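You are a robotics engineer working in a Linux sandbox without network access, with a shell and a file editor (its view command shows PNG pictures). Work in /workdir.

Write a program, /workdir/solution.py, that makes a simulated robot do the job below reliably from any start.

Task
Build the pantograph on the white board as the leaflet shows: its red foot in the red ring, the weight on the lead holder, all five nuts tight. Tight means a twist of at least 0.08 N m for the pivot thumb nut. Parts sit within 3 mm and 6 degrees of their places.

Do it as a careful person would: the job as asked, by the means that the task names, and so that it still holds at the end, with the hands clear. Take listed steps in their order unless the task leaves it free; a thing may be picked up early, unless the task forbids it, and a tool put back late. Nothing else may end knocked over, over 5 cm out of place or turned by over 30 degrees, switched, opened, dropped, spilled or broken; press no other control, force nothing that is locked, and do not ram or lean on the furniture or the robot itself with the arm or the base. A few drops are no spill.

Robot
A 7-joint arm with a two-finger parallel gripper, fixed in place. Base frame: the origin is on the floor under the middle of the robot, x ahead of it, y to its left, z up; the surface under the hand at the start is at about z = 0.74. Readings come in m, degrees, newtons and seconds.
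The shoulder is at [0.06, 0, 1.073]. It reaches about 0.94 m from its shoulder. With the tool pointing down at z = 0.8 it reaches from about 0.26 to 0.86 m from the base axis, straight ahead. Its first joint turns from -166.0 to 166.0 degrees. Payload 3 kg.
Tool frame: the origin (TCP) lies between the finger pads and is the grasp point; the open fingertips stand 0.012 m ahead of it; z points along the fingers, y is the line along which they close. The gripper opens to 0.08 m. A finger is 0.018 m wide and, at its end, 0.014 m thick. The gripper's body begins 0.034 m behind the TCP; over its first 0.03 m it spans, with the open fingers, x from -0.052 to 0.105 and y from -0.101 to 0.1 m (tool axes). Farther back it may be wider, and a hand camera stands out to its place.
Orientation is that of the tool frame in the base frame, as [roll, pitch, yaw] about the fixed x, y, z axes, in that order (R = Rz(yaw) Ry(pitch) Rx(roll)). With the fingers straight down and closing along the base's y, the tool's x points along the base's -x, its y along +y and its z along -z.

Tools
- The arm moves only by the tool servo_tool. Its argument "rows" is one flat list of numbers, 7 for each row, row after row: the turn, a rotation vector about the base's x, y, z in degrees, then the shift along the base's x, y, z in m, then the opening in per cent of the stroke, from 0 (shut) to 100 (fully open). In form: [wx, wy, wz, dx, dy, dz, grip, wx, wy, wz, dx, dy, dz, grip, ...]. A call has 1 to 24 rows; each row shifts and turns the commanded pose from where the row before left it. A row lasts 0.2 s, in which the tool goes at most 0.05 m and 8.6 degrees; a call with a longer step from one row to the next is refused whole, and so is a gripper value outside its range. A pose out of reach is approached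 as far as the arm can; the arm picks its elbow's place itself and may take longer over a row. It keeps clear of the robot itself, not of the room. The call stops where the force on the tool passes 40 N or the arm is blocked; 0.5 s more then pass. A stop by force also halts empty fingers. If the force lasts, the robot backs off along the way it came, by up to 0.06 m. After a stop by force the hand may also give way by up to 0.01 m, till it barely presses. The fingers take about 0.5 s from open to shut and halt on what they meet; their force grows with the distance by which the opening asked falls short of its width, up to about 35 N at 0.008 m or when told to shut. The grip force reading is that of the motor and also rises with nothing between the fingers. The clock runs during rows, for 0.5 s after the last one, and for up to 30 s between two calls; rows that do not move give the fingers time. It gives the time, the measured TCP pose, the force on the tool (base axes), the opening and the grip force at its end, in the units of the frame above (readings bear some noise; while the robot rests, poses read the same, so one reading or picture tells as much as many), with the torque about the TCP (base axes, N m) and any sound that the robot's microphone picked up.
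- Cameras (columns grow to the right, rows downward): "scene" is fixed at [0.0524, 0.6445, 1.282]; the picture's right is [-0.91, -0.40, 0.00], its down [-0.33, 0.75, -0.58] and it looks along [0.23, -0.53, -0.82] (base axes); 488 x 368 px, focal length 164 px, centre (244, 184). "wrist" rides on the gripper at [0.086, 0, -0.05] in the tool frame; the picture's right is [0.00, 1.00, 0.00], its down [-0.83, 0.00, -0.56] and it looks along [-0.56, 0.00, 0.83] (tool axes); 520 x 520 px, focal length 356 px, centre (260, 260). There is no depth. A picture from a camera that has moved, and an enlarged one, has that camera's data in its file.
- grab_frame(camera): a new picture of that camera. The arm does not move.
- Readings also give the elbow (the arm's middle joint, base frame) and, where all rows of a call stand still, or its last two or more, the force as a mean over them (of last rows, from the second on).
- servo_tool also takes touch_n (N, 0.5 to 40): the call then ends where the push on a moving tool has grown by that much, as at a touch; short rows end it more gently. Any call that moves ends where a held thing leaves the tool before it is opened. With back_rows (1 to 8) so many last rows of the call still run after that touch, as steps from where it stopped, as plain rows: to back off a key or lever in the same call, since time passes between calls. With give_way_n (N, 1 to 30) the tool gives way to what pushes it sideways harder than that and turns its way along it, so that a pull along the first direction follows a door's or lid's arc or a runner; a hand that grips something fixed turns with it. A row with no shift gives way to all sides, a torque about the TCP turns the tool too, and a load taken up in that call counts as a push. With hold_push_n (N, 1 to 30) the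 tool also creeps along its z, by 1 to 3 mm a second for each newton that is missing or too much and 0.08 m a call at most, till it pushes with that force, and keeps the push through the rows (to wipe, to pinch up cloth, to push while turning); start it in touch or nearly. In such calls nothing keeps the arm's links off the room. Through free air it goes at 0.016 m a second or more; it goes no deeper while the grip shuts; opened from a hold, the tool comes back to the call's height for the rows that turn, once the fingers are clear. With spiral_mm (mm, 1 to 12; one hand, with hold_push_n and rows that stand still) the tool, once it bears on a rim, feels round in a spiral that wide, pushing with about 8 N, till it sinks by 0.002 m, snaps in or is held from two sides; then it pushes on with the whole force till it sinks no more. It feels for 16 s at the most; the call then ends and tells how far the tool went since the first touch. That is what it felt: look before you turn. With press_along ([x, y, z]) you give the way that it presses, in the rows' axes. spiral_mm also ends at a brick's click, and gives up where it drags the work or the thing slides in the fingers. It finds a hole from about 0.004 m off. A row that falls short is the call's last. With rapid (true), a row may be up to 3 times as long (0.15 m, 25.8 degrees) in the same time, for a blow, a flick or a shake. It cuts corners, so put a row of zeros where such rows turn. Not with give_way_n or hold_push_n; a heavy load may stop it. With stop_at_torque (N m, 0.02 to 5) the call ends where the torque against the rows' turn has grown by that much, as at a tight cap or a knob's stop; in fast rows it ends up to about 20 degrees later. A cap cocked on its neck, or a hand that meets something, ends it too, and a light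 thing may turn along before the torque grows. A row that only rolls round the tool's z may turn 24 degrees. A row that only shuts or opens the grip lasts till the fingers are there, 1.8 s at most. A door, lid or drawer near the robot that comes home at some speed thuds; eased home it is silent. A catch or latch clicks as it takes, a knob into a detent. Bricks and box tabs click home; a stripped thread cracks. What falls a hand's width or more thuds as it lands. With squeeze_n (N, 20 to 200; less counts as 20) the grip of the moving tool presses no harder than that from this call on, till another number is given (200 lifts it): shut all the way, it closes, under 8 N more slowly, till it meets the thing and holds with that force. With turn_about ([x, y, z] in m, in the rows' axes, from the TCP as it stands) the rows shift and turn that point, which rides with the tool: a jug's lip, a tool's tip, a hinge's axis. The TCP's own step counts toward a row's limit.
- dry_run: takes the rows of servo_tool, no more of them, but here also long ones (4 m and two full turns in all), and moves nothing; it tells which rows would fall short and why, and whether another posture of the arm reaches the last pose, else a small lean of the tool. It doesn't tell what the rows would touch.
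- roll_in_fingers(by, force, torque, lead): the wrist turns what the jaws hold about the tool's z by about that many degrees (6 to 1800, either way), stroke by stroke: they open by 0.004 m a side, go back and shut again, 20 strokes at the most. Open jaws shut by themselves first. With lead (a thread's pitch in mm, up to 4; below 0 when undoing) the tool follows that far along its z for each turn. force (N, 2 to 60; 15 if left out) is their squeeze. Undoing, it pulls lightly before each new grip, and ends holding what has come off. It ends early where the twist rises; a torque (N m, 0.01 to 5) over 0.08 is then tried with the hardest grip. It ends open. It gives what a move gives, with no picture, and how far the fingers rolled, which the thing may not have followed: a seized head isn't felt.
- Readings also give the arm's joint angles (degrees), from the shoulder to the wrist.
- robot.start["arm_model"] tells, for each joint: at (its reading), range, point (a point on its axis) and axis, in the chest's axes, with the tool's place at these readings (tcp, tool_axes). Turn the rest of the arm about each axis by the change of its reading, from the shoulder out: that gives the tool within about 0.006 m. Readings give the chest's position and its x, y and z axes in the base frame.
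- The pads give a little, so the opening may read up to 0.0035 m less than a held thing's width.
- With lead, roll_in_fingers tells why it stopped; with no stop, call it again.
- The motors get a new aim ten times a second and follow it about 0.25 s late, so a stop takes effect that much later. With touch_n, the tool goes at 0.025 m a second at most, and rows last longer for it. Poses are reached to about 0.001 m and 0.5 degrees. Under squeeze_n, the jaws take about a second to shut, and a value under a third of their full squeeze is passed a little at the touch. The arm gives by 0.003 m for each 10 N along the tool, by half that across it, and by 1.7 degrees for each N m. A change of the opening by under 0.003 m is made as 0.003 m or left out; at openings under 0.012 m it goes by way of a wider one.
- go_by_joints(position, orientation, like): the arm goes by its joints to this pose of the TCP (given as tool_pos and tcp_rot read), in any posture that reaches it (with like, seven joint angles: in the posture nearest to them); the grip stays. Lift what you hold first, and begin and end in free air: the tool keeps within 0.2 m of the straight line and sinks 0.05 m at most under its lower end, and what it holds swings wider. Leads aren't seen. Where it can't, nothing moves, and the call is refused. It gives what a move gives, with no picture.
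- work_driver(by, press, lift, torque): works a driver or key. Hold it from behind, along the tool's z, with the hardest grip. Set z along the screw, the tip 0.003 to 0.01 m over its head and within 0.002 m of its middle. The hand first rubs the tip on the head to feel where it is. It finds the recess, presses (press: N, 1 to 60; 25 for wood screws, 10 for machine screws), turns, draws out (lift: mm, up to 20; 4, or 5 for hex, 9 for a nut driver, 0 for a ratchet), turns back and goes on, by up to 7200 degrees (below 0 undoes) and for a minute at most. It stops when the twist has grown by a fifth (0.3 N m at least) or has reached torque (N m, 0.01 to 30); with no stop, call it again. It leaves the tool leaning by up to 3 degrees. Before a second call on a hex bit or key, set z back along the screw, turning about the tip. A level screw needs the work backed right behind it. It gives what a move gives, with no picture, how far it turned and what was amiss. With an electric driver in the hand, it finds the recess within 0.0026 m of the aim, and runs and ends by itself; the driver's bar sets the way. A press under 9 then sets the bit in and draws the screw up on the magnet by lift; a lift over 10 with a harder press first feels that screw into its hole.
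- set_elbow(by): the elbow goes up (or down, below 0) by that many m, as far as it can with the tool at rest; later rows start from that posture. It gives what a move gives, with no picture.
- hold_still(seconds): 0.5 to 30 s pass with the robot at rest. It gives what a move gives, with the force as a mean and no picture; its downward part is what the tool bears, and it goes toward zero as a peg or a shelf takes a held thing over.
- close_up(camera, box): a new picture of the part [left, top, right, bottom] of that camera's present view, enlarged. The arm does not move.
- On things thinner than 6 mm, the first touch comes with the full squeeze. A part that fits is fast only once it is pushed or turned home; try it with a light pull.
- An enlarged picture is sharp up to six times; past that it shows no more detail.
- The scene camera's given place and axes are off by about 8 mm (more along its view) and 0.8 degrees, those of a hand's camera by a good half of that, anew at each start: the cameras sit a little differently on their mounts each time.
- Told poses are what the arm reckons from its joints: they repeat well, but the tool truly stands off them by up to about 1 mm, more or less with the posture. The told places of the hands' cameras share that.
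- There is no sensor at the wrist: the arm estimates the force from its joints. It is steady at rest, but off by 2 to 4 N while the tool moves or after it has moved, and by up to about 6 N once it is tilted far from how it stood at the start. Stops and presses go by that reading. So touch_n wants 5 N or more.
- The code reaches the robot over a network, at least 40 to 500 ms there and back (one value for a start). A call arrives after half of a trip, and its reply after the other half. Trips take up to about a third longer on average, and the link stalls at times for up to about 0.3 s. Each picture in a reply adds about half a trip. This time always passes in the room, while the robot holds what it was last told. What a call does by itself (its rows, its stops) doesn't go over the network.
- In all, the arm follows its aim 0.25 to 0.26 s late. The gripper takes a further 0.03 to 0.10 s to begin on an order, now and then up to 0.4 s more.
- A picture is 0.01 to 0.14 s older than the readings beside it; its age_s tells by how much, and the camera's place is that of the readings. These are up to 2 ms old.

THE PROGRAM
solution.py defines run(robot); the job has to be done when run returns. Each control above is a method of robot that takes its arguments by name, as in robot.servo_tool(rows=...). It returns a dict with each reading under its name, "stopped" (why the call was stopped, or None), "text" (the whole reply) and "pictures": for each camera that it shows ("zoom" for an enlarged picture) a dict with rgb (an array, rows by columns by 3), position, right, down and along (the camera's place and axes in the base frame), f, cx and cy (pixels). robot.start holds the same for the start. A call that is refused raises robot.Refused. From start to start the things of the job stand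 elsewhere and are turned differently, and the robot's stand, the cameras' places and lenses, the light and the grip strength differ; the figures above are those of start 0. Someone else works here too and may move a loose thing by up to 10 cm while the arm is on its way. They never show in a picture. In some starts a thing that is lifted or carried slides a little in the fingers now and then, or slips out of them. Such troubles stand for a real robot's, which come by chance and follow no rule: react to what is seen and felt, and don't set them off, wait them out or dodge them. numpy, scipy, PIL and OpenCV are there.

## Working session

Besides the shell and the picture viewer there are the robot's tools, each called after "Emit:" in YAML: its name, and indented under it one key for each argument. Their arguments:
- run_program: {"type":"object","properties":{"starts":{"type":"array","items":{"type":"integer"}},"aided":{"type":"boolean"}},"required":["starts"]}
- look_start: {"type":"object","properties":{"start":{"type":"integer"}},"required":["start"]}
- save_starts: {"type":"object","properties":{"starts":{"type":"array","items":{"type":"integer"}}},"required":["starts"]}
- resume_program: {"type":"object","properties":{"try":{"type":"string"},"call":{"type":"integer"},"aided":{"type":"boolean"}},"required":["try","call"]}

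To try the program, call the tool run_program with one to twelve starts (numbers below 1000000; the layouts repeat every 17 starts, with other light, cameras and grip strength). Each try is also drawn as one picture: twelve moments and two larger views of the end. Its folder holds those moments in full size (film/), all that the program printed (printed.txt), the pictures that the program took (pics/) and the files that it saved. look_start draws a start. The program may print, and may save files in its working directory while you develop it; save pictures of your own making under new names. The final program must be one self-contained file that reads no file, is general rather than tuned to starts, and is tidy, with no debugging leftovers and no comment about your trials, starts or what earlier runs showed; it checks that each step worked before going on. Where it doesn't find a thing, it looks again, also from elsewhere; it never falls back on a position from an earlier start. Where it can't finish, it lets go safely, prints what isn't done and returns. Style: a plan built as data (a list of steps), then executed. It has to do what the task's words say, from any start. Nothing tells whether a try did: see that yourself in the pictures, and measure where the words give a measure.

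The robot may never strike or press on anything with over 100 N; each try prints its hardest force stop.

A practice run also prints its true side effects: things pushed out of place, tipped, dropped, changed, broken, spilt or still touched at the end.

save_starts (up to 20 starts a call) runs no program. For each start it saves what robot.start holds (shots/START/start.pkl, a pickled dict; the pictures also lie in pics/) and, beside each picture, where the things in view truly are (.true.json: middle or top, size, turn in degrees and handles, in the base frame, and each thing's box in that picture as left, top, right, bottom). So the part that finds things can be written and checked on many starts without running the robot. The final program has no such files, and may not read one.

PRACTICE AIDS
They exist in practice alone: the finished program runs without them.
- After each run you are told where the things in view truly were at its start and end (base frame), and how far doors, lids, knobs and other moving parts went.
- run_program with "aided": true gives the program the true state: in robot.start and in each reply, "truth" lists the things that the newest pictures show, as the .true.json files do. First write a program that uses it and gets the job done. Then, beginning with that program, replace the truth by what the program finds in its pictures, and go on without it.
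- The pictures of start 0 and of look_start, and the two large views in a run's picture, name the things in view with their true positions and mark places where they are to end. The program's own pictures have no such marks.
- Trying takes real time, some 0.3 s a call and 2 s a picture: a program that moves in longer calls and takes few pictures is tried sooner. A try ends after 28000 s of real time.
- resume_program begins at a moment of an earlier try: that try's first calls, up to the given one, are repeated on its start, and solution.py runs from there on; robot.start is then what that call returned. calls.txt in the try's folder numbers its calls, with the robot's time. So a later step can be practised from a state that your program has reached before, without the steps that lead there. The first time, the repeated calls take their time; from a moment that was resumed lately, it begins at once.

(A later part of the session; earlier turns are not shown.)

```bash
cd /workdir && cat dev/src/h_plan.py dev/src/j_run.py
```

```text
# ---------------------------------------------------------------------------------------------
# Choosing where the hand goes
# ---------------------------------------------------------------------------------------------

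FLOOR_GAP = 1.3
LEANS = (0, 12, -12, 22, -20, 32, -27, 42, 50)
LEAN_RANGES = ((-38, 54), (-33, 50), (-28, 46), (-22, 42), (-12, 36))


@dataclass(eq=False)
class Grasp:
    tool: np.ndarray
    opening: float
    width: float           # of what the pads close on
    cost: float
    way_out: tuple = None  # the level shift that takes the part from under the bars


def crowding(arm, tool, opening, obstacles):
    """The cost of a pose: endless where the hand cannot go, small where it has room."""
    if not arm.reaches(tool):
        return np.inf
    free, lean = room(tool, hand_boxes(opening), obstacles), angle_between(tool[:3, 2], -UP)
    if free[:4].min() < 0.4 or free[4:].min() < 3 or (lean > 15 and not comes_down(tool, opening, obstacles)):
        return np.inf
    return (np.exp(-free[:4] / 2.5).sum() + np.exp(-free[4:] / 6).sum() + lean / 60
            + (abs(arm.wrist_turn(tool) - 45) / 150) ** 4)


def comes_down(tool, opening, obstacles):
    """Whether the fingers pass all obstacles on their way down to the pose."""
    return all(room(raised(tool, lift), hand_boxes(opening)[:4], obstacles).min() > 0.4 for lift in (0, 8, 16))


def above_floor(tool, opening):
    """The pose, lifted if the fingertips would not clear the floor."""
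    tips = apply(tool, corners_of(hand_boxes(opening)[:4])).reshape(-1, 3)
    return raised(tool, max(0.0, FLOOR_GAP - (tips[:, 2] - floor_at(tips)).min()))


def round_holds(part, any_way):
    """Where the pads can close on a round part: their line, the point between them, their offset, width and cost."""
    shape, axis = part.shape, part.place[:3, 2]
    level = unit(np.cross(axis, UP if 1 < part.tilt < 179 else (1, 0, 0)))
    waists = [(shape.middle[2], shape.width, 0.0)]
    if shape is HOLDER and any_way:
        waists += [(34, shape.width, 0.3), (18, shape.width, 0.6), (68, 8.0, 0.8)]
    for closing in (turn(angle * axis) @ level for angle in range(0, 360, 15)):
        for height, width, cost in waists * bool(abs(closing[2]) < 0.3):
            yield closing, apply(part.place, (0, 0, height)), 0, width, cost + 3 * abs(closing[2])


def bar_holds(part, any_way):
    """The same for a bar: across its breadth or, to turn or move one that has rolled over, on a pin or on its faces."""
    shape, (length, breadth, axis) = part.shape, part.place[:3, :3].T
    for side in (-1, 1):
        if part.tilt < 40:
            for offset, cost in ((18, 0), (12, 0.2), (24, 0.3), (0, 0.6), (36, 0.8)):
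                point = apply(part.place, (PITCH / 2 + side * offset, 0, BAR_THICK / 2))
                yield side * breadth, point, 0, shape.width, cost
                if abs(breadth[2]) > 0.1:
                    yield side * levelled(np.cross(length, UP)), point, 0, shape.width, cost + 3 * abs(breadth[2])
        elif any_way:
            for x, radius, low, high in (drum for drum in shape.drums if (drum[3] > 0) == (part.tilt < 135)):
                for aside in (0, -3, 3, -6, 6):
                    point = apply(part.place, (x, 0, high - 3.5 if high > 0 else low))
                    yield side * length, point, aside, 2 * radius, abs(x - shape.middle[0]) / 120 + abs(aside) / 12
            for offset in (0, -30, 30) * bool(abs(axis[2]) < 0.6):
                yield side * levelled(axis), part.middle + offset * length + 4 * UP, 0, BAR_THICK, abs(offset) / 100


def grasps(part, leans, any_way=False):
    """The grasps by which the part can be fitted, or any by which it can be moved."""
    shape, outside = part.shape, part.outside
    for closing, point, aside, width, cost in (bar_holds if shape.slabs else round_holds)(part, any_way):
        usual = width == shape.width
        upward = part.place[:3, 2] if shape.slabs and usual else UP
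        down = unit((closing @ upward) * closing - upward)
        for lean in leans:
            along = turn(lean * closing) @ down
            axes = np.array([np.cross(closing, along), closing, along]).T
            overreach = max(0.0, FINGERTIP * np.sin(np.radians(lean)) - 9 * np.cos(np.radians(lean)))
            tool = pose(point + shape.grip * UP - overreach * levelled(along) + aside * levelled(axes[:, 0]), axes)
            for spare, tight in ((13, 0), (7, 0.4)) if usual else ((20, 0), (10, 0.4)):
                lifted = above_floor(tool, width + spare)
                x, _, z = apply(inverse(lifted), point)
                if abs(x) < 8 and z < 11.6 and (usual or comes_down(lifted, width + spare, outside)):
                    yield Grasp(lifted, width + spare, width, cost + tight + 0.15 * (lifted[2, 3] - tool[2, 3]))


def squeezes(bar):
    """Grasps with which the hand could swing a fitted bar, the farther from its pivot the better."""
    for share in (0.75, 0.65, 0.3):
        point = apply(bar.place, (2 * share * bar.shape.middle[0], 0, BAR_THICK / 2 + bar.shape.grip))
        for swing in (0, 180):
            for lean in LEANS[:5]:
                tool = pose(point, hand_rotation(bearing(bar.place[:3, 0]) + swing, lean))
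                yield Grasp(above_floor(tool, 42), 42, bar.shape.width, 3 * (1 - share))


def slides(part, grasp, obstacles):
    """The level shifts along which the part and the closed hand pass all obstacles."""
    outside, others = part.outside, cKDTree(obstacles)
    least = min(2.5, others.query(outside)[0].min() - 1)
    for angle in range(0, 360, 30):
        for shift in np.outer(np.arange(3, 73, 3), towards(heading_of(grasp.tool) + angle)):
            if (others.query(outside + shift)[0].min() < least
                    or room(shifted(grasp.tool, shift + UP), hand_boxes(grasp.width), obstacles).min() < 0.4):
                break
            yield shift


def way_out(part, grasp, bars, obstacles):
    """The least level shift that takes a gripped part from under the bars, or None."""
    outside = part.outside
    if part.shape.slabs or not any(bar.roofs(outside, 0.7) for bar in bars):
        return np.zeros(3)
    return min((shift for shift in slides(part, grasp, obstacles) if not any(bar.roofs(outside + shift, 3) for bar in bars)),
               key=np.linalg.norm, default=None)


def rake(arm, part, obstacles):
    """How the closed fingertips could press on a round part and draw it into the open, or None."""
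    outside, others = part.outside, cKDTree(obstacles[obstacles[:, 2] > part.outside[:, 2].min() + 1, :2])
    freest = outside[others.query(outside[:, :2])[0].argmax()] - part.middle
    options = []
    for distance in np.arange(0, np.linalg.norm(freest[:2]) + 6, 2):
        point = part.middle + distance * levelled(freest)
        point[2] = outside[np.linalg.norm((outside - point)[:, :2], axis=1) < 9, 2].max() + FINGERTIP
        options += [(pose(point, hand_rotation(heading)), distance / 5) for heading in range(0, 360, 10)]
    cost, tool = best_of(arm, options, 0.0, obstacles)
    if tool is None:
        return None
    grasp = Grasp(tool, 0.0, 0.0, cost)
    grasp.way_out = max(slides(part, grasp, obstacles), default=None, key=lambda shift: (
        min(others.query((part.middle + freest / 2 + shift)[:2])[0], 35) - 0.2 * np.linalg.norm(shift)))
    return None if grasp.way_out is None else grasp


def placings(shape, goal, hold):
    """Tool poses that put the held part at the goal, turned any way that its shape allows."""
    if shape.slabs:
        turns = [np.eye(4)] + [flat_pose((PITCH, 0), 0, 180)] * (shape is SHORT_DARK)
    elif angle_between(hold[:3, 2], -UP) > shape.most_lean:
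        turns = []
    else:
        turns = [flat_pose((0, 0), 0, angle) for angle in range(0, 360, 15)]
    return [(goal @ change @ inverse(hold), 0.0) for change in turns]


def free_places(arm, part, obstacles):
    """Spots and bearings for the part's length, with room all round and in easy reach: on the tray, for a bar anywhere."""
    shape = part.shape
    spots = plane_grid((0, 0), (405, 135), 0.0, 15 if shape.slabs else 10).reshape(-1, 3)
    spots = spots[bool(shape.slabs) | (np.abs(spots[:, 0]) > BOARD_HALF[0] + 25)]
    raised_points = cKDTree(obstacles[obstacles[:, 2] > TRAY_Z + 1, :2])
    far = np.linalg.norm(apply(arm.kit, spots)[:, :2] - SHOULDER[:2], axis=1)
    effort = 0.03 * np.linalg.norm(spots - part.middle, axis=1) + 0.4 * np.maximum(far - 640, 420 - far).clip(0)
    places = []
    for yaw in range(0, 180, 30):
        lines = spots[:, None] + np.outer(np.linspace(-0.45, 0.45, 13), shape.size * towards(yaw))
        free = raised_points.query(lines[..., :2])[0].min(1).clip(0, 70)
        merit = free - effort - 2 * np.ptp(floor_at(lines), axis=1)
        places.append((merit.max(), spots[merit.argmax(), :2], yaw))
    best = max(merit for merit, _, _ in places)
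    return [(spot, yaw, (best - merit) / 15) for merit, spot, yaw in places if merit > best - 15]


def set_downs(arm, shape, places, hold):
    """Tool poses that put the held part down in one of the places, and the cost of how each leaves it lying."""
    length, upward = hold[:3, 2 if shape is HOLDER else 0], hold[:3, 2]
    on_edge = abs(upward[1]) > 0.7
    if shape is HOLDER or on_edge:
        upward = np.cross(length, (0, 1, 0)) * -np.sign(length[0])
    level = np.degrees(np.arctan2(upward[0], -upward[2]))
    for lean in {float(np.clip(level, low, high)) for low, high in LEAN_RANGES}:
        for bank in (0, -20, 20) if on_edge else (0,):
            rotation = hand_rotation(0, lean) @ turn([bank, 0, 0])
            lengthwise = bearing(rotation @ length) if shape not in DISCS else 0.0
            for spot, yaw, cost in places:
                for swing in (0, 180):
                    tool = pose(rotation=turn((yaw + swing - lengthwise) * UP) @ rotation)
                    tool = shifted(tool, [*spot, 0] - apply(tool @ hold, shape.middle))
                    tool, axis = raised(tool, under_floor(shape, tool @ hold) + 0.3), (tool @ hold)[:3, 2]
                    tilt = angle_between(axis, UP)
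                    awry = (abs(tilt - 90) / 10 if shape is HOLDER
                            else min(tilt, 20) / 6 + tilt / 25 + 3 * (tilt > 45) + 3 * (on_edge and tilt > 80)
                            + max(0, tilt - 92) / 2)
                    averted = (tilt > 45) * max(0.0, 2 * axis @ towards(arm.outward(spot)) + 0.5)
                    yield above_floor(tool, (BAR_THICK if on_edge else shape.width) + 10), cost + awry + averted


def best_of(arm, options, opening, obstacles):
    """The cost and the pose of the best among pairs of a pose and its own cost."""
    best = (np.inf, None)
    for tool, cost in sorted(options, key=lambda option: option[1]):
        if cost >= best[0]:
            break
        best = min(best, (cost + crowding(arm, tool, opening, obstacles), tool), key=lambda option: option[0])
    return best


def choose_grasp(arm, bench, part, options, endings=None):
    """The grasp that does best, together with one of the endings that it allows if there are any, or None."""
    obstacles, bars = bench.obstacles(part), [other for other in bench.believed(part) if other.shape.slabs]
    takes = [(grasp.cost + crowding(arm, grasp.tool, grasp.opening, obstacles), grasp) for grasp in options]
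    best, chosen = np.inf, None
    for cost, grasp in sorted(takes, key=lambda take: take[0]):
        if cost >= best - 0.3:
            break
        if endings:
            cost += best_of(arm, endings(inverse(grasp.tool) @ part.place), grasp.width + 8, obstacles)[0]
        if cost < best:
            grasp.way_out = way_out(part, grasp, bars, obstacles)
            if grasp.way_out is not None:
                best, chosen = cost, grasp
    return chosen


def centred(shape, hold):
    """The hold once the pads have centred the part; a round part's y axis is laid along their line."""
    across = np.array([0.0, np.sign(hold[1, 1]) if shape.slabs else 1.0, 0.0])
    axis = unit(hold[:3, 2] * [1, 0, 1])
    rotation = np.array([np.cross(across, axis), across, axis]).T
    point = apply(inverse(hold), (0, 0, 0)) * [1, 0, 0] if shape.slabs else np.array(shape.middle, float)
    return squared(shape, pose(apply(hold, point) * [1, 0, 1] - rotation @ point, rotation))


def squared(shape, hold):
    """The hold, with a flat round part that is all but square to the fingers taken as just so."""
    if shape in DISCS and angle_between(hold[:3, 2], -UP) < 3:
        return pose(hold[:3, 3], hand_rotation(0))
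    return hold
# ---------------------------------------------------------------------------------------------
# The plan
# ---------------------------------------------------------------------------------------------

@dataclass(frozen=True, eq=False)
class Fit:
    """A step that puts one part in its place."""
    name: str
    shape: Shape
    seat: Shape           # what the part goes onto
    sites: tuple          # where its one or two seats stand
    height: float         # of its underside once it is home
    travel: float         # how far it slides down its seats
    enough: float         # how near to home the hand has to bring it
    drop: float = 0.3     # how far above home it is let go
    yaw: float = 0.0      # where a bar with one seat points

    def goal(self, seats=None):
        """The part's pose on seats that stand at these places."""
        seats = self.sites if seats is None else seats
        if len(seats) == 1:
            return flat_pose(seats[0], self.height, self.yaw)
        along = unit(seats[1] - seats[0])
        return flat_pose((seats[0] + seats[1] - PITCH * along) / 2, self.height, bearing(along))

    def carries(self, part):
        """Whether the part is on this step's seats; a nut may be anywhere on its thread."""
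        off = np.abs(strays(self.shape, part.place, self.goal()))
        aside = [2, 4] if self.shape.slabs and len(self.sites) == 1 else 8 if self.shape is NUT else 5
        return ((np.linalg.norm(off[:, :2], axis=1) < aside).all()
                and off[:, 2].max() < (self.enough if self.shape is NUT else 2.8))

    def is_done(self, builder):
        return self in builder.placed

    def carry_out(self, builder):
        builder.fit(self)


@dataclass(eq=False)
class Check:
    """A step that looks the work over and sets the bars straight."""
    name: str
    slack: float          # how far a bar's end may lie beside its place
    passed: bool = False

    def is_done(self, builder):
        return self.passed

    def carry_out(self, builder):
        builder.review(self.slack)
        self.passed = True


def make_plan():
    studs = {"left": LEFT, "top": APEX, "right": RIGHT, "red": RING}
    slant = bearing(APEX - POST)
    return [
        Fit("long pale bar on the post", LONG_PALE, POST_SEAT, (POST,), 8, 12, 8, yaw=slant),
        Fit("short pale bar with its red foot in the ring", SHORT_PALE, RING_SEAT, (RING,), 8, 4, 2.2, yaw=slant),
        *[Fit(f"washer on the {name} stud", WASHER, BARE_STUD, (xy,), 15, 16, 12, 5.0) for name, xy in studs.items()],
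        Fit("long dark bar on the top and right studs", LONG_DARK, WASHER_STUD, (APEX, RIGHT), 19, 12, 8),
        Fit("short dark bar on the left and red studs", SHORT_DARK, WASHER_STUD, (LEFT, RING), 19, 12, 8),
        Fit("nut tight on the post", NUT, POST_TIP, (POST,), 15, 5, 6.5),
        *[Fit(f"nut tight on the {name} stud", NUT, STUD_TIP, (xy,), 26, 5, 6.5) for name, xy in studs.items()],
        Check("bars straight on their outline", 1.3),
        Fit("lead holder in the sleeve", HOLDER, SLEEVE, (LEAD,), 0, 37, 12, 1.0),
        Fit("weight on the lead holder", WEIGHT, HOLDER_TOP, (LEAD,), 57.5, 22.5, 14, 1.0),
        Check("everything in its place", 2.2),
    ]


ATTEMPTS = 10


def execute(builder, plan):
    """Takes the first step that is not done, till none is left. After a trouble it first puts things in order."""
    failures, trouble = Counter(), None
    while step := next((step for step in plan if not step.is_done(builder)), None):
        if failures[step] == ATTEMPTS:
            raise Trouble(f"{ATTEMPTS} attempts failed")
        print("STEP", step.name, file=_log)  #DBG
        try:
            if trouble:
                builder.get_clear()
                stuck = isinstance(trouble, Disturbed) or failures[step] % 4 == 3
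                if stuck or isinstance(trouble, BadHold):
                    builder.put_back()
                if stuck and builder.placed:
                    builder.review(1.5)
            step.carry_out(builder)
            trouble = None
        except (Trouble, ValueError, builder.arm.robot.Refused) as error:
            import traceback; isinstance(error, ValueError) and traceback.print_exc()  #DBG
            print(f"{step.name}: {error}")
            print("TROUBLE", error, file=_log)  #DBG
            trouble = error
            failures[step] += 1


def run(robot):
    builder, plan = Builder(robot), make_plan()
    spy(robot, builder)  #DBG
    try:
        measure_board(builder.arm)
        builder.survey(TRAY_ENDS)
        execute(builder, plan)
    except (Trouble, robot.Refused) as trouble:
        print("Giving up:", trouble)
    finally:
        for step in plan:
            if not step.is_done(builder):
                print("Not done:", step.name)
                break  #DBG
        for action in (builder.put_back, builder.put_down_here, builder.get_clear):
            with suppress(Trouble, robot.Refused):
                action()
```

```bash
cd /workdir && sed -n 1,300p dev/src/i_work.py
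```

```text
# ---------------------------------------------------------------------------------------------
# Moving, looking at parts and taking them
# ---------------------------------------------------------------------------------------------

TRAY_ENDS = [(-320, 70), (-320, -90), (320, -90), (320, 70)]
FULL_SQUEEZE, LIGHT_SQUEEZE = 200, 25
WHOLE_KIT = [(-400, -130), (-400, 90), (-150, 50), (-150, -110), (150, -110), (150, 50), (400, 90), (400, -130)]


class Handler:
    """Handles one loose part at a time."""

    def __init__(self, robot):
        self.arm, self.bench = Arm(robot), Bench()
        self.held, self.hold, self.held_width, self.taken_from, self.taken_with = None, None, None, None, None
        self.pads_aside, self.barred = 0.0, []

    # -- Moving ---------------------------------------------------------------------------------

    def clearance(self, tool, obstacles):
        free = room(tool, hand_boxes(self.arm.opening), obstacles).min()
        return min(free, room(tool @ self.hold, self.held.shape.boxes(), obstacles).min()) if self.held else free

    def check_hold(self, stopped=None):
        """Raises if the fingers have lost their part, which is then looked for under them."""
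        if self.held and (abs(self.arm.width - self.held_width) > 4.5 or "left" in (stopped or "")):
            part, self.held = self.held, None
            part.place = self.arm.tool @ self.hold
            part.place = raised(part.place, floor_at(part.middle) + part.shape.top / 2 - part.middle[2])
            part.score = JUST_HANDLED
            raise Trouble(f"the {part.shape.name} is not in the fingers")

    def go(self, *targets, **options):
        """A move that has to arrive, with whatever is held."""
        stopped = self.arm.move(*targets, **options)
        self.check_hold(stopped)
        shift, twist = gap(self.arm.tool, targets[-1])
        if stopped or np.linalg.norm(shift) > 5 or np.linalg.norm(twist) > 3:
            self.barred.append(targets[-1])
            raise Trouble(f"the hand did not get there: {stopped or 'out of reach'}")

    def rise(self, height, step=10.0):
        self.check_hold(self.arm.move(raised(self.arm.aim, height), step=step))

    def lower(self, tool, touch):
        """Goes down to the pose till it touches. Returns how far above the pose it ends."""
        stopped = self.arm.move(tool, step=3.0, touch_n=touch)
        self.check_hold(stopped)
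        return self.arm.tool[2, 3] - tool[2, 3] if stopped else 0.0

    def travel(self, goal):
        """Goes up, across and down, no higher than it takes to clear everything."""
        start, obstacles = self.arm.aim, self.bench.obstacles(self.held)
        for lift in (0, 10, 20, 35, 55, 80, 120, 180, 260):
            level = min(start[2, 3], goal[2, 3]) + lift
            first, last = (raised(tool, max(0.0, level - tool[2, 3])) for tool in (start, goal))
            straight = self.arm.between(first, last, 15.0, 4.0)
            bulges = np.sin(np.pi * np.arange(1, len(straight) + 1) / len(straight))
            for inward in (0, 60, 130, -60):
                way = [shifted(tool, -inward * bulge * towards(self.arm.outward(tool[:3, 3])))
                       for tool, bulge in zip(straight, bulges)]
                if all(self.arm.reaches(tool, 12) and self.clearance(tool, obstacles) > 10 for tool in [first] + way):
                    if first[2, 3] > start[2, 3] + 1:
                        self.go(first, step=25.0)
                    self.go(*way[::-2][::-1])
                    if last[2, 3] > goal[2, 3] + 1:
                        self.go(goal, step=15.0)
                    return
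        raise Trouble("there is no free way for the hand")

    def look(self, point, distance, leans, avoid=(), border=None, part=None):
        """A picture of the point from the first viewpoint that has room and shows the part, if there is one.

        The hand is turned well away from the headings to avoid.
        """
        arm, obstacles = self.arm, self.bench.obstacles()
        blockers = self.bench.in_front_of(part) if part else []
        if arm.swivel > 80:
            self.travel(pose((0, -60, 300), hand_rotation(arm.outward((0, -60)))))
            arm.untwist()

        def hindrance(tool):
            view = arm.foresee(tool)
            view.blockers = blockers
            hidden = view.behind_blockers(apply(part.place, part.shape.core())).mean() if part else 0
            return round(3 * hidden) + 3 * any(np.linalg.norm(gap(tool, other)[0]) < 40 for other in self.barred)

        headings = [arm.outward(point) + swing for swing in (0, 45, -45, 90, -85, 135, 180)]
        headings = [h for h in headings if all(abs(wrap(h - other)) > 50 for other in avoid)]
        headings.sort(key=lambda h: abs(arm.wrist_turn(pose(point, hand_rotation(h))) - arm.wrist_turn(arm.aim)))
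        for tool in sorted((arm.looking(point, distance + farther, heading, lean)
                            for farther in (0, 40, 90) for lean in leans for heading in headings), key=hindrance):
            if arm.reaches(tool) and self.clearance(tool, obstacles) > 15:
                self.travel(tool)
                arm.lift_elbow()
                view = arm.photo() if border is None else arm.photo(point, border)
                view.blockers = blockers
                return view
        raise Trouble("there is no viewpoint within reach")

    def look_down_on(self, part):
        self.arm.grip(80.0)
        return self.look(part.middle, 170 + 0.5 * part.shape.size, (30, 20, 10, 0, -10), part=part)

    def look_aside(self, part, first):
        """A close view of the part that goes with the first: across a bar, or from another side of a round part."""
        yaw, size = bearing(part.place[:3, 0]), part.shape.size
        avoid = [yaw, yaw + 180] if part.shape.slabs else [heading_of(first.tool)]
        views = [first, self.look(part.middle, 140 + 0.4 * size, (0, 12, -10, 24, -22), avoid, 0.5 * size + 25, part)]
        first.blockers = views[1].blockers
        return views

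    def standing_off(self, tool, offset, obstacles):
        """The pose shifted along its own axes, or as near to that as there is room and reach."""
        for share in (1.0, 0.5, 0.0):
            for lift in range(0, 61, 6):
                goal = raised(tool @ pose(np.multiply(offset, (share, share, 1))), lift)
                if self.arm.reaches(goal) and self.clearance(goal, obstacles) > 10:
                    return goal
        return raised(tool, 45)

    def home_in(self, tool):
        """Goes to the pose, and once more if the arm misses it by more than it usually does."""
        for _ in range(3):
            self.go(tool, step=12.0)
            shift, twist = gap(self.arm.tool, tool)
            if np.linalg.norm(shift[:2]) < 0.7 and abs(twist[2]) < 0.35:
                break

    def get_clear(self):
        """Rises clear of everything; empty fingers open first."""
        if not self.held and self.arm.width < 60:
            self.arm.grip(max(self.arm.width + 6, 20.0))
        if self.arm.tool[2, 3] < 100:
            self.rise(110 - self.arm.tool[2, 3])

    # -- Finding --------------------------------------------------------------------------------

    def survey(self, centres):
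        self.arm.grip(80.0)
        views = [self.look(np.array([*centre, TRAY_Z]), 330, (28, 18, 8, -4)) for centre in centres]
        if self.bench.tone is None:
            self.bench.tone = tray_tone(views)
        self.bench.take_stock(views)
        print("stock", [(p.shape.name, round(p.score, 1), *p.middle[:2].round().astype(int).tolist()) for p in self.bench.parts if not p.fitted], file=_log)  #DBG

    def find(self, shape):
        """A loose part of this shape, measured from close by. Looks ever farther round where none is at hand."""
        bench = self.bench
        last = max(bench.loose(shape), key=bench.merit, default=None)
        nearby = [last.middle[:2] + [0, y] for y in (-40, 40)] if last else TRAY_ENDS
        for centres, least in (((), 0.2), (nearby, 0.2), (WHOLE_KIT, 0.2), (TRAY_ENDS, -np.inf)):
            if centres:
                self.survey(centres)
            for _ in range(len(bench.loose(shape)) + 1):
                part = max(bench.loose(shape), key=bench.merit, default=None)
                part = part and bench.merit(part) > least and self.inspect(part)
                if part:
                    return part
        raise Trouble(f"no {shape.name} was found")

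    def inspect(self, expected):
        """Looks at a part from two sides. Returns it as it lies now, or None."""
        shape, bench = expected.shape, self.bench
        above = self.look_down_on(expected)
        above.blockers = [(part.shape, part.place) for part in bench.parts if part.fitted]
        bench.parts.remove(expected)
        bench.take_stock([above], [s for s in STOCK if s is shape or not s.slabs])
        near = [p for p in bench.loose(shape) if np.linalg.norm((p.middle - expected.middle)[:2]) < 130]
        part = max(near, key=lambda p: min(bench.merit(p), 1.2) - p.distance(expected) / 100, default=expected)
        views = self.look_aside(part, above)
        if shape.slabs:
            part.place, fit = fit_bar(views, shape, part.middle, bearing(part.place[:3, 0]), bench.tone)
        else:
            part.place, fit = fit_round(views, shape, part.place, bench.tone)
        report("inspect", part, fit, views)  #DBG
        if fit < (0.5 if near and not shape.slabs else 0.58) or bench.is_double(part):
            bench.dismiss(part)
            return None
        bench.confirm(part)
        return part

    # -- Taking and letting go ------------------------------------------------------------------

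    def reach_for(self, part, grasp):
        """Looks at the part once more, and lowers the open fingers round it."""
        arm, shape = self.arm, part.shape
        hold = inverse(grasp.tool) @ part.place
        arm.grip(grasp.opening)
        self.travel(self.standing_off(grasp.tool, (-50, 0, -70), self.bench.obstacles()))
        arm.lift_elbow()
        view = arm.photo(apply(part.place, shape.hull(20.0)), 8)
        view.blockers = self.bench.in_front_of(part)
        place, fit = locate_near([view], shape, part.place, (4, 4, 0), [2, 2, 0.3, 0.2, 0.2, 1])
        report("before grasp", Part(shape, place), fit, [view], part.place)  #DBG
        if share_shown(view, shape, place) > 0.2:
            if fit < 0.45:
                raise Trouble(f"the {shape.name} is no longer where it was")
            part.place = place
        tool = above_floor(part.place @ inverse(hold) @ pose((0, -self.pads_aside, 0)), grasp.opening)
        self.travel(raised(tool, 40 if shape is HOLDER else 25))
        self.home_in(raised(tool, 14))
        if self.lower(tool, 8) > 1.5:
            raise Trouble(f"the fingers met something beside the {shape.name}")

    def take(self, part, grasp):
        arm, shape = self.arm, part.shape
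        self.reach_for(part, grasp)
        arm.grip(0.0, squeeze_n=FULL_SQUEEZE)
        self.held, self.held_width, self.hold = part, grasp.width, inverse(arm.tool) @ part.place
        self.taken_from, self.taken_with = part.place, arm.tool
        self.check_hold()
        if np.any(grasp.way_out):
            self.check_hold(arm.move(shifted(arm.aim, grasp.way_out + 0.5 * UP), step=3.0, touch_n=6))
            self.taken_from, self.taken_with = arm.tool @ self.hold, arm.tool
        self.rise(45 if shape is HOLDER else 18, 6.0)
        if grasp.width == shape.width:
            self.hold = centred(shape, self.hold)
            self.look_in_hand()
            if not shape.slabs:
                self.pads_aside = float(np.clip(apply(self.hold, shape.middle)[1], -2.5, 2.5))

    def look_in_hand(self):
        """Measures how the part sits in the fingers. Returns by how many degrees it has turned there."""
        shape, before = self.held.shape, self.hold
        view = self.arm.photo(apply(self.arm.tool @ before, shape.hull(20.0)), 10)
        place, fit = locate_in_hand(view, shape, before)
        report("in hand", Part(shape, place), fit, [view], view.tool @ before)  #DBG
        if fit < 0.5:
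            raise BadHold(f"the {shape.name} is not seen in the fingers")
        self.hold = squared(shape, inverse(view.tool) @ place)
        return angle_between(before[:3, 2], self.hold[:3, 2])

    def let_go(self):
        part, self.held = self.held, None
        part.place, part.score = self.arm.tool @ self.hold, JUST_HANDLED
        self.arm.grip(self.held_width + 8)
        self.rise(45)

    def put_down(self, tool):
        self.travel(raised(tool, 45 if self.held.shape is HOLDER else 18))
        self.lower(tool, 6)
        self.let_go()

    def put_back(self):
        """Puts down what is held: a small part in a free place, any other where it was taken."""
        if not self.held:
            return
        arm, part, obstacles = self.arm, self.held, self.bench.obstacles(self.held)
        if part.shape in DISCS:
            options = set_downs(arm, part.shape, free_places(arm, part, obstacles), self.hold)
        else:
            options = [(above_floor(raised(self.taken_from @ inverse(self.hold), 0.5), self.held_width + 8), 0.0)]
        tool = best_of(arm, options, self.held_width + 8, obstacles)[1]
        self.put_down(self.taken_with if tool is None else tool)

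    def put_down_here(self):
        if self.held:
            self.lower(raised(self.arm.aim, TABLE_Z - self.arm.aim[2, 3]), 6)
            self.let_go()

    def draw_out(self, part):
        """Presses the closed fingertips on a part that they cannot get round, and draws it into the open."""
        arm = self.arm
        grasp = None if part.shape.slabs else rake(arm, part, self.bench.obstacles(part))
        if grasp is None:
            self.bench.dismissed.append(part)
            raise Trouble(f"the hand has no room to take the {part.shape.name}")
        print("RAKE", part.shape.name, grasp.tool[:3, 3].round(), np.round(grasp.way_out), file=_log)  #DBG
        self.reach_for(part, grasp)
        arm.follow([arm.aim] * 4 + arm.between(arm.aim, shifted(arm.aim, grasp.way_out), 4.0), hold_push_n=6)
        arm.settle(1.0)
        self.rise(45)
        part.place, part.score = shifted(part.place, grasp.way_out), JUST_HANDLED

    def restage(self, part):
        """Moves a part to a free place within easy reach, and turns it as near to upright as the hand can."""
        arm, obstacles = self.arm, self.bench.obstacles(part)
        endings = partial(set_downs, arm, part.shape, free_places(arm, part, obstacles))
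        grasp = choose_grasp(arm, self.bench, part, grasps(part, LEANS, any_way=True), endings)
        if grasp is None:
            return self.draw_out(part)
        print("RESTAGE", part.shape.name, grasp.width, round(angle_between(grasp.tool[:3, 2], -UP)), np.round(grasp.way_out), file=_log)  #DBG
        self.take(part, grasp)
        tool = best_of(arm, endings(self.hold), grasp.width + 8, obstacles)[1]
        if tool is None:
            raise BadHold(f"the hand has no room to put the {part.shape.name} down")
        self.put_down(tool)


# ---------------------------------------------------------------------------------------------
# Fitting parts and checking the work
# ---------------------------------------------------------------------------------------------

THREAD_PITCH, TIGHT = 1.0, 0.12
STROKE_FROM, STROKE_TO = 190.0, -85.0


class Builder(Handler):
    """Fits the parts and keeps track of the steps that are done."""
```

```bash
cd /workdir && sed -n 300,600p dev/src/i_work.py
```

```text
    """Fits the parts and keeps track of the steps that are done."""

    def __init__(self, robot):
        super().__init__(robot)
        self.placed, self.begun, self.misses, self.nut_sightings = {}, set(), 0, []

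    def find_seated(self, step):
        """The part that is on the step's seats, as seen from two sides, or None."""
        shape, part = step.shape, Part(step.shape, raised(step.goal(), 2))
        views = self.look_aside(part, self.look_down_on(part))
        for view in views:
            view.blockers = [(other.shape, other.place) for other in self.placed.values()]
        if shape.slabs:
            part.place = locate_near(views, shape, part.place, (4, 4, 2), [3, 3, 3, 0.5, 2, 1], range(-2, 3))[0]
        else:
            part.place = locate_near(views, shape, part.place, (8, 8, 3), [5, 5, 4, 0.5, 0.5, 1])[0]
        fit = trust(views, shape, part.place, self.bench.tone)
        report("find seated", part, fit, views)  #DBG
        if fit < 0.58 or not step.carries(part):
            return None
        self.bench.confirm(part)
        return part

    def fetch(self, step):
        """Returns a part for the step: held so that it can be fitted, or else found on its seat."""
        shape, goal = step.shape, raised(step.goal(), step.drop)
        seated = step in self.begun and self.find_seated(step)
        for _ in range(6):
            part = seated or self.find(shape)
            if shape is not NUT and step.carries(part):
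                return part
            leans = LEANS if shape is not NUT else (0,) * (part.tilt < 5)
            grasp = choose_grasp(self.arm, self.bench, part, grasps(part, leans), partial(placings, shape, goal))
            if grasp:
                (self.reach_for if step.carries(part) else self.take)(part, grasp)
                return part
            if step.carries(part):
                break
            self.restage(part)
        raise Trouble(f"the {shape.name} cannot be taken as it lies")

    def seat_viewpoints(self, step, tool):
        """Two poses near this one from which the step's seats show past the fingers and the held part."""
        obstacles = self.bench.obstacles(self.held)
        if not step.shape.slabs:
            return [self.standing_off(tool, (x, 0, z - step.travel), obstacles) for x, z in ((-50, -45), (0, -22))]

        def merit(there):
            view = self.arm.foresee(there)
            view.blockers = [(step.shape, there @ self.hold)]
            shares = [share_shown(view, step.seat, flat_pose(xy, 0)) for xy in step.sites]
            return min(shares) + np.mean(shares) - np.linalg.norm(gap(tool, there)[0]) / 300

        return [max((self.standing_off(tool, (x, side * y, -45), obstacles) for x in (0, -30, 30) for y in (32, 46, 60)),
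                    key=merit) for side in (1, -1)]

    def measure_seats(self, step, tool):
        """Where the step's seats truly are, seen from near the pose that the part goes on from."""
        views, found = [], []
        for viewpoint in self.seat_viewpoints(step, tool):
            self.travel(viewpoint)
            if not views:
                self.arm.lift_elbow()
            views.append(self.arm.photo([[*xy, step.seat.middle[2]] for xy in step.sites], 22))
            views[-1].blockers = [(step.shape, views[-1].tool @ self.hold)]
        for xy in step.sites:
            place, fit = locate_near(views, step.seat, flat_pose(xy, 0), (10, 10, 0), [6, 6, 0.4, 0.3, 0.3, 0.1])
            report("seat", Part(step.seat, place), fit, views, flat_pose(xy, 0))  #DBG
            found.append(apply(place, step.seat.middle)[:2])
            if fit < 0.4:
                raise Disturbed(f"the {step.seat.name} is not seen in its place")
        if len(found) == 2 and abs(np.linalg.norm(found[1] - found[0]) - PITCH) > 3:
            raise Disturbed("the studs do not stand as far apart as the holes")
        return found

    def goal_for(self, step, seats):
        """The part's pose on these seats. The short pale bar is aimed so that the long dark one will span both studs."""
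        if step.shape is not SHORT_PALE:
            return step.goal(seats)
        apex = next(apply(p.place, (2 * PITCH, 0, 0))[:2] for p in self.placed.values() if p.shape is LONG_PALE)
        spread = np.degrees(np.arccos(min(1.0, np.linalg.norm(apex - seats[0]) / 2 / PITCH)))
        return flat_pose(seats[0], step.height, bearing(apex - seats[0]) - spread)

    def put_on(self, step):
        """Lowers the held part onto its seats. Returns the pose that it is to end in."""
        shape, obstacles = step.shape, self.bench.obstacles(self.held)
        nominal = raised(step.goal(), step.enough / 2)
        options = placings(shape, nominal, self.hold)
        if shape is NUT:
            options = [(tool, abs(self.arm.wrist_turn(tool) - 130) / 30) for tool, _ in options]
        tool = best_of(self.arm, options, shape.width + 8, obstacles)[1]
        if tool is None:
            raise BadHold(f"the hand has no room to fit the {shape.name}")
        turned = inverse(nominal) @ tool @ self.hold
        self.begun.add(step)
        goal = self.goal_for(step, self.measure_seats(step, tool)) @ turned
        for _ in range(3):
            self.travel(raised(goal @ inverse(self.hold), step.travel + 12))
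            if self.look_in_hand() < 3:
                break
        tool = shifted(goal @ inverse(self.hold), 1.2 * (self.misses > 1) * towards(137.5 * self.misses))
        if (angle_between(tool[:3, 2], -UP) > shape.most_lean + 0.5
                or room(raised(tool, step.enough / 2), hand_boxes(shape.width), obstacles).min() <= 0):
            raise BadHold(f"the {shape.name} has slid in the fingers")
        self.home_in(raised(tool, step.travel + 3))
        report_hover(self, goal)  #DBG
        short = step.drop + self.lower(raised(tool, step.drop), 6)
        print("lowered", round(short, 2), file=_log)  #DBG
        if short > step.enough or (shape.slabs and self.look_in_hand() > 1.5):
            self.misses += 1
            self.rise(step.travel + 12, 5.0)
            self.look_in_hand()
            raise Trouble(f"the {shape.name} did not go onto the {step.seat.name}")
        return goal

    def measure_seated(self, part, goal):
        """How far off its goal's height the part's first end or its middle is; endless if it is not seen there."""
        shape = part.shape
        views = [self.arm.photo(apply(goal, shape.hull(20.0)), 10)]
        if shape.slabs or shape is HOLDER:
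            self.arm.grip(80.0)
            avoid = [heading_of(views[0].tool)] * (shape is HOLDER)
            views.append(self.look(part.middle, 130 + np.ptp(shape.hull()[:, 0]) / 2.5, (30, 20, 10, 0)[len(avoid) * 3:],
                                   avoid, 0.5 * np.ptp(shape.hull(), axis=0).max() + 15))
        for view in views:
            view.blockers = self.bench.in_front_of(part)
        if shape.slabs:
            place, fit = locate_near(views, shape, goal, (3, 3, 3), [2, 2, 3, 0.5, 2, 1], (-1, 0, 1))
        else:
            place, fit = locate_near(views, shape, raised(goal, 2.8), (2.5, 2.5, 3.3), [1.2, 1.2, 4, 0.5, 0.5, 1])
        report("seated", Part(shape, place), fit, views, goal)  #DBG
        if fit < 0.45:
            return np.inf
        part.place = place
        heights = strays(shape, place, goal)[:, 2]
        return max(abs(heights[0]), abs(heights.mean()))

    def start_thread(self):
        """Turns the held nut about its own axis while it bears lightly on the stud."""
        arm, part = self.arm, self.held
        start, nut = arm.aim, (arm.aim @ self.hold)[:3, 3]
        arm.follow([pose(nut - (0.6 + THREAD_PITCH * angle / 360) * UP, turn(-angle * UP)) @ pose(-nut) @ start
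                    for angle in np.arange(0, arm.wrist_turn(start) - STROKE_TO, 7.5)], squeeze_n=LIGHT_SQUEEZE)
        self.check_hold()
        part.place, part.score, self.held = arm.tool @ self.hold, JUST_HANDLED, None

    def sight_nut(self, nut, home):
        """The hand's heading and the nut's place, both as complex numbers, and how far the nut stands over its home."""
        height = self.measure_seated(nut, flat_pose(nut.middle, home))
        if height == np.inf:
            raise Disturbed("the nut is not seen on its stud")
        return complex(*towards(heading_of(self.arm.tool))[:2]), complex(*nut.middle[:2]), height

    def straddle(self, nut, home):
        """Opens, winds the wrist back and centres the fingers on the nut. Returns how far it stands over its home.

        The nut is sighted before and after. What it seems to move by is the camera's error, which turns with the wrist.
        """
        arm = self.arm
        arm.grip(NUT.width + 11)
        first_heading, first_place, _ = self.sight_nut(nut, home)
        arm.wind(STROKE_FROM, NUT.width + 11, push=-0.8)
        heading, place, height = self.sight_nut(nut, home)
        self.nut_sightings.append((heading - first_heading, place - first_place))
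        turns, shifts = np.array(self.nut_sightings[-10:]).T
        place -= heading * (turns.conj() @ shifts) / (turns.conj() @ turns + 0.5)
        print("bias", np.round((turns.conj() @ shifts) / (turns.conj() @ turns + 0.5), 2), np.round(shifts[-1] / (turns[-1] + 1e-6), 2), file=_log)  #DBG
        tips = home + max(height - 0.5, 0.0) + 4.5
        self.home_in(pose([place.real, place.imag, tips + FINGERTIP], hand_rotation(heading_of(arm.aim))))
        return height

    def turn_nut(self, to, step, torque, push=0.0):
        """Grips the nut and rolls the wrist on to this turn. Returns whether the nut resisted on the way."""
        arm = self.arm
        stopped = arm.wind(to, 0.0, push, step, squeeze_n=LIGHT_SQUEEZE, stop_at_torque=torque)
        if abs(arm.width - NUT.width) > 4.5 or "torque" not in (stopped or "torque"):
            arm.grip(arm.width + 4)
            self.rise(30)
            raise Disturbed("the fingers lost the nut")
        return bool(stopped)

    def feels_tight(self):
        """Turns the nut on slowly, and tells whether it bore the twist twice in a row.

        The twist is what opening the fingers takes off the wrist. They roll only a little way past the stop,
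        as pads that slide over the nut's corners turn it back.
        """
        arm, twists = self.arm, [0.0]
        for _ in range(4):
            if not self.turn_nut(arm.wrist_turn(arm.aim) - 60, 3.0, TIGHT + 0.01):
                break
            arm.wind(arm.wrist_turn(arm.aim) - 4, 0.0, step=2.0)
            loaded = arm.reply["ft_torque"][2]
            arm.grip(NUT.width + 11)
            twists.append(loaded - arm.reply["ft_torque"][2])
            print("twist", round(twists[-1], 2), "h", round(heading_of(arm.tool), 1), file=_log)  #DBG
            if min(twists[-2:]) > TIGHT:
                return True
            arm.wind(arm.wrist_turn(arm.aim) + 14, NUT.width + 11)
        return False

    def tighten(self, nut, home):
        """Runs the nut down its stud till it is felt to be tight. One that stays high up is taken off again."""
        arm, resisted = self.arm, False
        for stroke in range(24):
            height = self.straddle(nut, home)
            print("stroke", stroke, round(height, 2), file=_log)  #DBG
            firm = resisted and self.feels_tight()
            if firm and height < 2.4:
                report_tight(self, nut)  #DBG
                return self.rise(45)
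            if firm or (stroke > 12 and height > 2.4):
                break
            resisted = self.turn_nut(STROKE_TO, 22.0, TIGHT + 0.04, 0.8) or height < 1.5
        for _ in range(3):
            arm.unscrew(THREAD_PITCH)
            if abs(arm.width - NUT.width) < 4.5:
                arm.opening = 0.0
                self.held, self.held_width = nut, NUT.width
                self.hold = pose((0, 0, arm.tool[2, 3] - home - 4.5), hand_rotation(0))
                self.rise(18, 6.0)
                self.look_in_hand()
                break
        raise Disturbed("the nut did not run down its thread")

    def fit(self, step):
        part = self.held or self.fetch(step)
        goal = self.put_on(step) if self.held else step.goal([part.middle[:2]])
        if step.shape is NUT:
            if self.held:
                self.start_thread()
            self.tighten(part, step.height)
        elif self.held:
            self.let_go()
            if self.measure_seated(part, goal) > 2.8:
                raise Trouble(f"the {part.shape.name} is not seated")
        part.fitted, self.placed[step], self.misses = True, part, 0

    # -- Checking -------------------------------------------------------------------------------

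    def look_over(self):
        """Measures the fitted parts against the printed outline. Raises if one has left its place."""
        arm = self.arm
        arm.grip(80.0)
        whole = self.look(np.array([0.0, 0.0, 10.0]), 310, (30, 20, 10, 0), [0, 180])
        whole.blockers = [(part.shape, part.place) for part in self.placed.values()]
        before = arm.kit
        if not follow_board(arm, whole):
            raise Trouble("the board's outline is not seen")
        print("registered", (inverse(before) @ arm.kit)[:3, 3].round(2), file=_log)  #DBG
        for step, part in list(self.placed.items()):
            shape = part.shape
            pinned = any(other.height > step.height and part.covers(xy, 6) for other in self.placed for xy in other.sites)
            if shape is WASHER and pinned:
                continue
            view = whole if shape.slabs else arm.photo(part.outside, 12)
            view.blockers = [(p.shape, p.place) for p in self.placed.values() if p is not part]
            expected = raised(part.place, step.height - part.place[2, 3])
            place, fit = locate_near([view], shape, expected, (7, 7, 0), [4, 4, 0.3, 0.2, 0.2, 3],
                                     np.arange(-3, 3.1, 0.5) if shape.slabs else (0,))
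            report("review", Part(shape, place), fit, [view], step.goal())  #DBG
            if fit > 0.4:
                part.place = place
            elif shape is not NUT:
                if not pinned:
                    part.fitted, part.score = False, JUST_HANDLED
                    del self.placed[step]
                raise Trouble(f"the {shape.name} is not seen in its place")

    def square_up(self, part, goal):
        """Closes the fingers on a fitted bar where it ought to lie, which swings it there."""
        grasp = choose_grasp(self.arm, self.bench, part, squeezes(Part(part.shape, goal)))
        if grasp is None:
            raise Trouble(f"the hand has no room to set the {part.shape.name} straight")
        self.reach_for(part, grasp)
        for opening in [*np.linspace(grasp.opening, grasp.width + 0.5, 6)[1:], grasp.opening]:
            self.arm.grip(opening)
        self.rise(45)

    def review(self, slack):
        """Sees that all is in place, and swings the bars onto their outline where the play lets them lie beside it."""
        for _ in range(5):
            self.look_over()
            aside = {step: np.abs(strays(step.shape, part.place, step.goal())[:, 1]).max()
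                     for step, part in self.placed.items() if step.shape.slabs}
            print("aside", np.round(list(aside.values()), 2), file=_log)  #DBG
            step = next((step for step in aside if aside[step] > slack), None)
            if step is None:
                return
            self.square_up(self.placed[step], step.goal())
            slack = min(slack + 0.3, 2.6)
        raise Trouble("the bars do not come to lie on their outline")
```

```bash
cd /workdir && ls runs/ | tail -15 && ls runs/029_start67 | grep -v '^o[0-9]\|^r[0-9]' && cat dev/debug.py
```

```text
028_start61
028_start63
028_start67
029_start51
029_start54
029_start58
029_start59
029_start60
029_start61
029_start63
029_start66
029_start67
029_start68
029_start70
029_start79
calls.txt
film
film.png
pics
printed.txt
solution.py
trace.txt
import pickle, os, copy
_log = open('trace.txt', 'w', buffering=1) if __name__ != 'lib' else None
_spy = dict(truth=[], worker=None, n=0, calls=0)
np.set_printoptions(suppress=True, linewidth=200)
def trace(control, arguments, reply):
    a = {k: (len(v) // 7 if k == 'rows' else v) for k, v in arguments.items()}
    extra = [l for l in reply['text'].splitlines() if not l.startswith(('t:', 'tool_pos', 'tcp_rot', 'wrist_force', 'ft_torque', 'gripper_width', 'grasp_force', 'joint angles', 'elbow', 'joints allow', 'chest', 'mean force'))]
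    w = _spy['worker']
    p = (inverse(w.arm.kit) @ w.arm.measured) if w else tool_pose(reply)
    print('   #', _spy['calls'], reply['t'], control, a, p[:3, 3].round(1), 'h%.1f l%.1f' % (heading_of(p), angle_between(p[:3, 2], -UP)), 'F', reply['wrist_force'], 'T', reply['ft_torque'], 'w', reply['gripper_width'], reply['grasp_force'], 'q', *[round(reply['joint angles'][k]) for k in (0, 2, 6)], ' | '.join(extra), file=_log, flush=True)
def overlay(view, items, gamma=0.75):
    im = (255 * (view.rgb / 255.) ** gamma).astype('u1')
    for shape, place in items:
        for p in view.project(visible_edges(view, shape, place)[1]):
            cv2.circle(im, (int(p[0] * 16), int(p[1] * 16)), 20, (0, 255, 255), -1, cv2.LINE_AA, 4)
    return im
def spy(robot, worker):
    _spy['worker'] = worker
    for nm in ('grab_frame', 'close_up', 'servo_tool', 'roll_in_fingers', 'hold_still', 'dry_run', 'go_by_joints', 'set_elbow'):
        def wrapf(f):
            def g(**kw):
                _spy['calls'] += 1
                r = f(**kw)
                if r.get('truth'): _spy['truth'] = r['truth']
                return r
            return g
        setattr(robot, nm, wrapf(getattr(robot, nm)))
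_names = {'long pale bar': 'long pale bar', 'short pale bar': 'short pale bar', 'long dark bar': 'long dark bar', 'short dark bar': 'short dark bar', 'washer': 'nylon washer', 'nut': 'pivot thumb nut', 'weight': 'ring weight', 'lead holder': 'lead holder'}
_centres = {'long pale bar': (120, 0, 7.5), 'short pale bar': (60, 0, 7.5), 'long dark bar': (121, 0, -0.5), 'short dark bar': (60, 0, 3.5), 'washer': (0, 0, 2), 'nut': (0, 0, 6), 'weight': (0, 0, 6), 'lead holder': (0, 0, 40)}
def _truth(shape, place):
    w = _spy['worker']
    if shape.name not in _names or not w: return ''
    c = apply(place, _centres[shape.name])
    ts = [(apply(inverse(w.arm.kit), 1000 * np.array(t['centre'])), t) for t in _spy['truth'] if t['name'] == _names[shape.name]]
    if not ts: return ''
    p, t = min(ts, key=lambda e: np.linalg.norm(e[0] - c))
    return ' ERR %s' % (c - p).round(1) + (' yaw %.2f' % wrap(2 * (bearing(place[:3, 0]) + bearing(w.arm.kit[:3, 0]) - t['yaw'])) .__truediv__(2) if shape.slabs else '') + ' tilt %s' % t.get('tilt') + (' turn %s' % t.get('yaw') if shape is NUT else '')
def report(tag, part, fit, views, before=None):
    _spy['n'] += 1
    s = '%03d %s %s fit %.2f at %s yaw %.2f tilt %.1f' % (_spy['n'], tag, part.shape.name, fit, part.place[:3, 3].round(1), bearing(part.place[:3, 0]), part.tilt)
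    if before is not None:
        d = inverse(before) @ part.place; m = np.array(part.shape.middle, float)
        s += ' d %s %s' % ((apply(d, m) - m).round(2), turn_of(d[:3, :3]).round(2))
    print(s + _truth(part.shape, part.place), file=_log)
    cv2.imwrite('o%03d.jpg' % _spy['n'], np.hstack([cv2.resize(overlay(v, [(part.shape, part.place)]), (520, 520)) for v in views])[..., ::-1])
    keep = []
    for v in views:
        keep.append(dict(rgb=cv2.imencode('.png', v.rgb)[1], f=v.focal, c=v.centre, camera=v.camera, tool=v.tool, opening=v.opening, blockers=[(a.name, b) for a, b in v.blockers]))
    pickle.dump(dict(tag=tag, shape=part.shape.name, place=part.place, before=before, fit=fit, views=keep, truth=_spy['truth'], kit=_spy['worker'].arm.kit, tone=_spy['worker'].bench.tone), open('r%03d.pkl' % _spy['n'], 'wb'))
def report_hover(w, goal):
    d = inverse(goal) @ w.arm.tool @ w.hold
    print('hover miss', d[:3, 3].round(2), turn_of(d[:3, :3]).round(2), file=_log)
def state_of(w):
    a = {k: v for k, v in w.arm.__dict__.items() if k not in ('robot', 'reply')}
    return dict(arm=a, parts=[(p.shape.name, p.place, p.score, p.fitted) for p in w.bench.parts], tone=w.bench.tone, held=w.bench.parts.index(w.held) if w.held else None, hold=w.hold, calls=_spy['calls'])
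def restore(robot, state):
    shapes = {s.name: s for s in STOCK}
    if 'wrist' not in robot.start.get('pictures', {}):
        robot.start['pictures'] = robot.grab_frame(camera='wrist')['pictures']
    w = Builder(robot); spy(robot, w)
    w.arm.__dict__.update(state['arm']); _spy['calls'] = state['calls']
    w.bench.parts = [Part(shapes[n], p, s, f) for n, p, s, f in state['parts']]; w.bench.tone = state['tone']
    if state['held'] is not None: w.held, w.hold = w.bench.parts[state['held']], state['hold']
    return w
def report_tight(w, nut):
    w.arm.photo(nut.middle, 20)
    print('TIGHT' + _truth(NUT, nut.place), file=_log)
```

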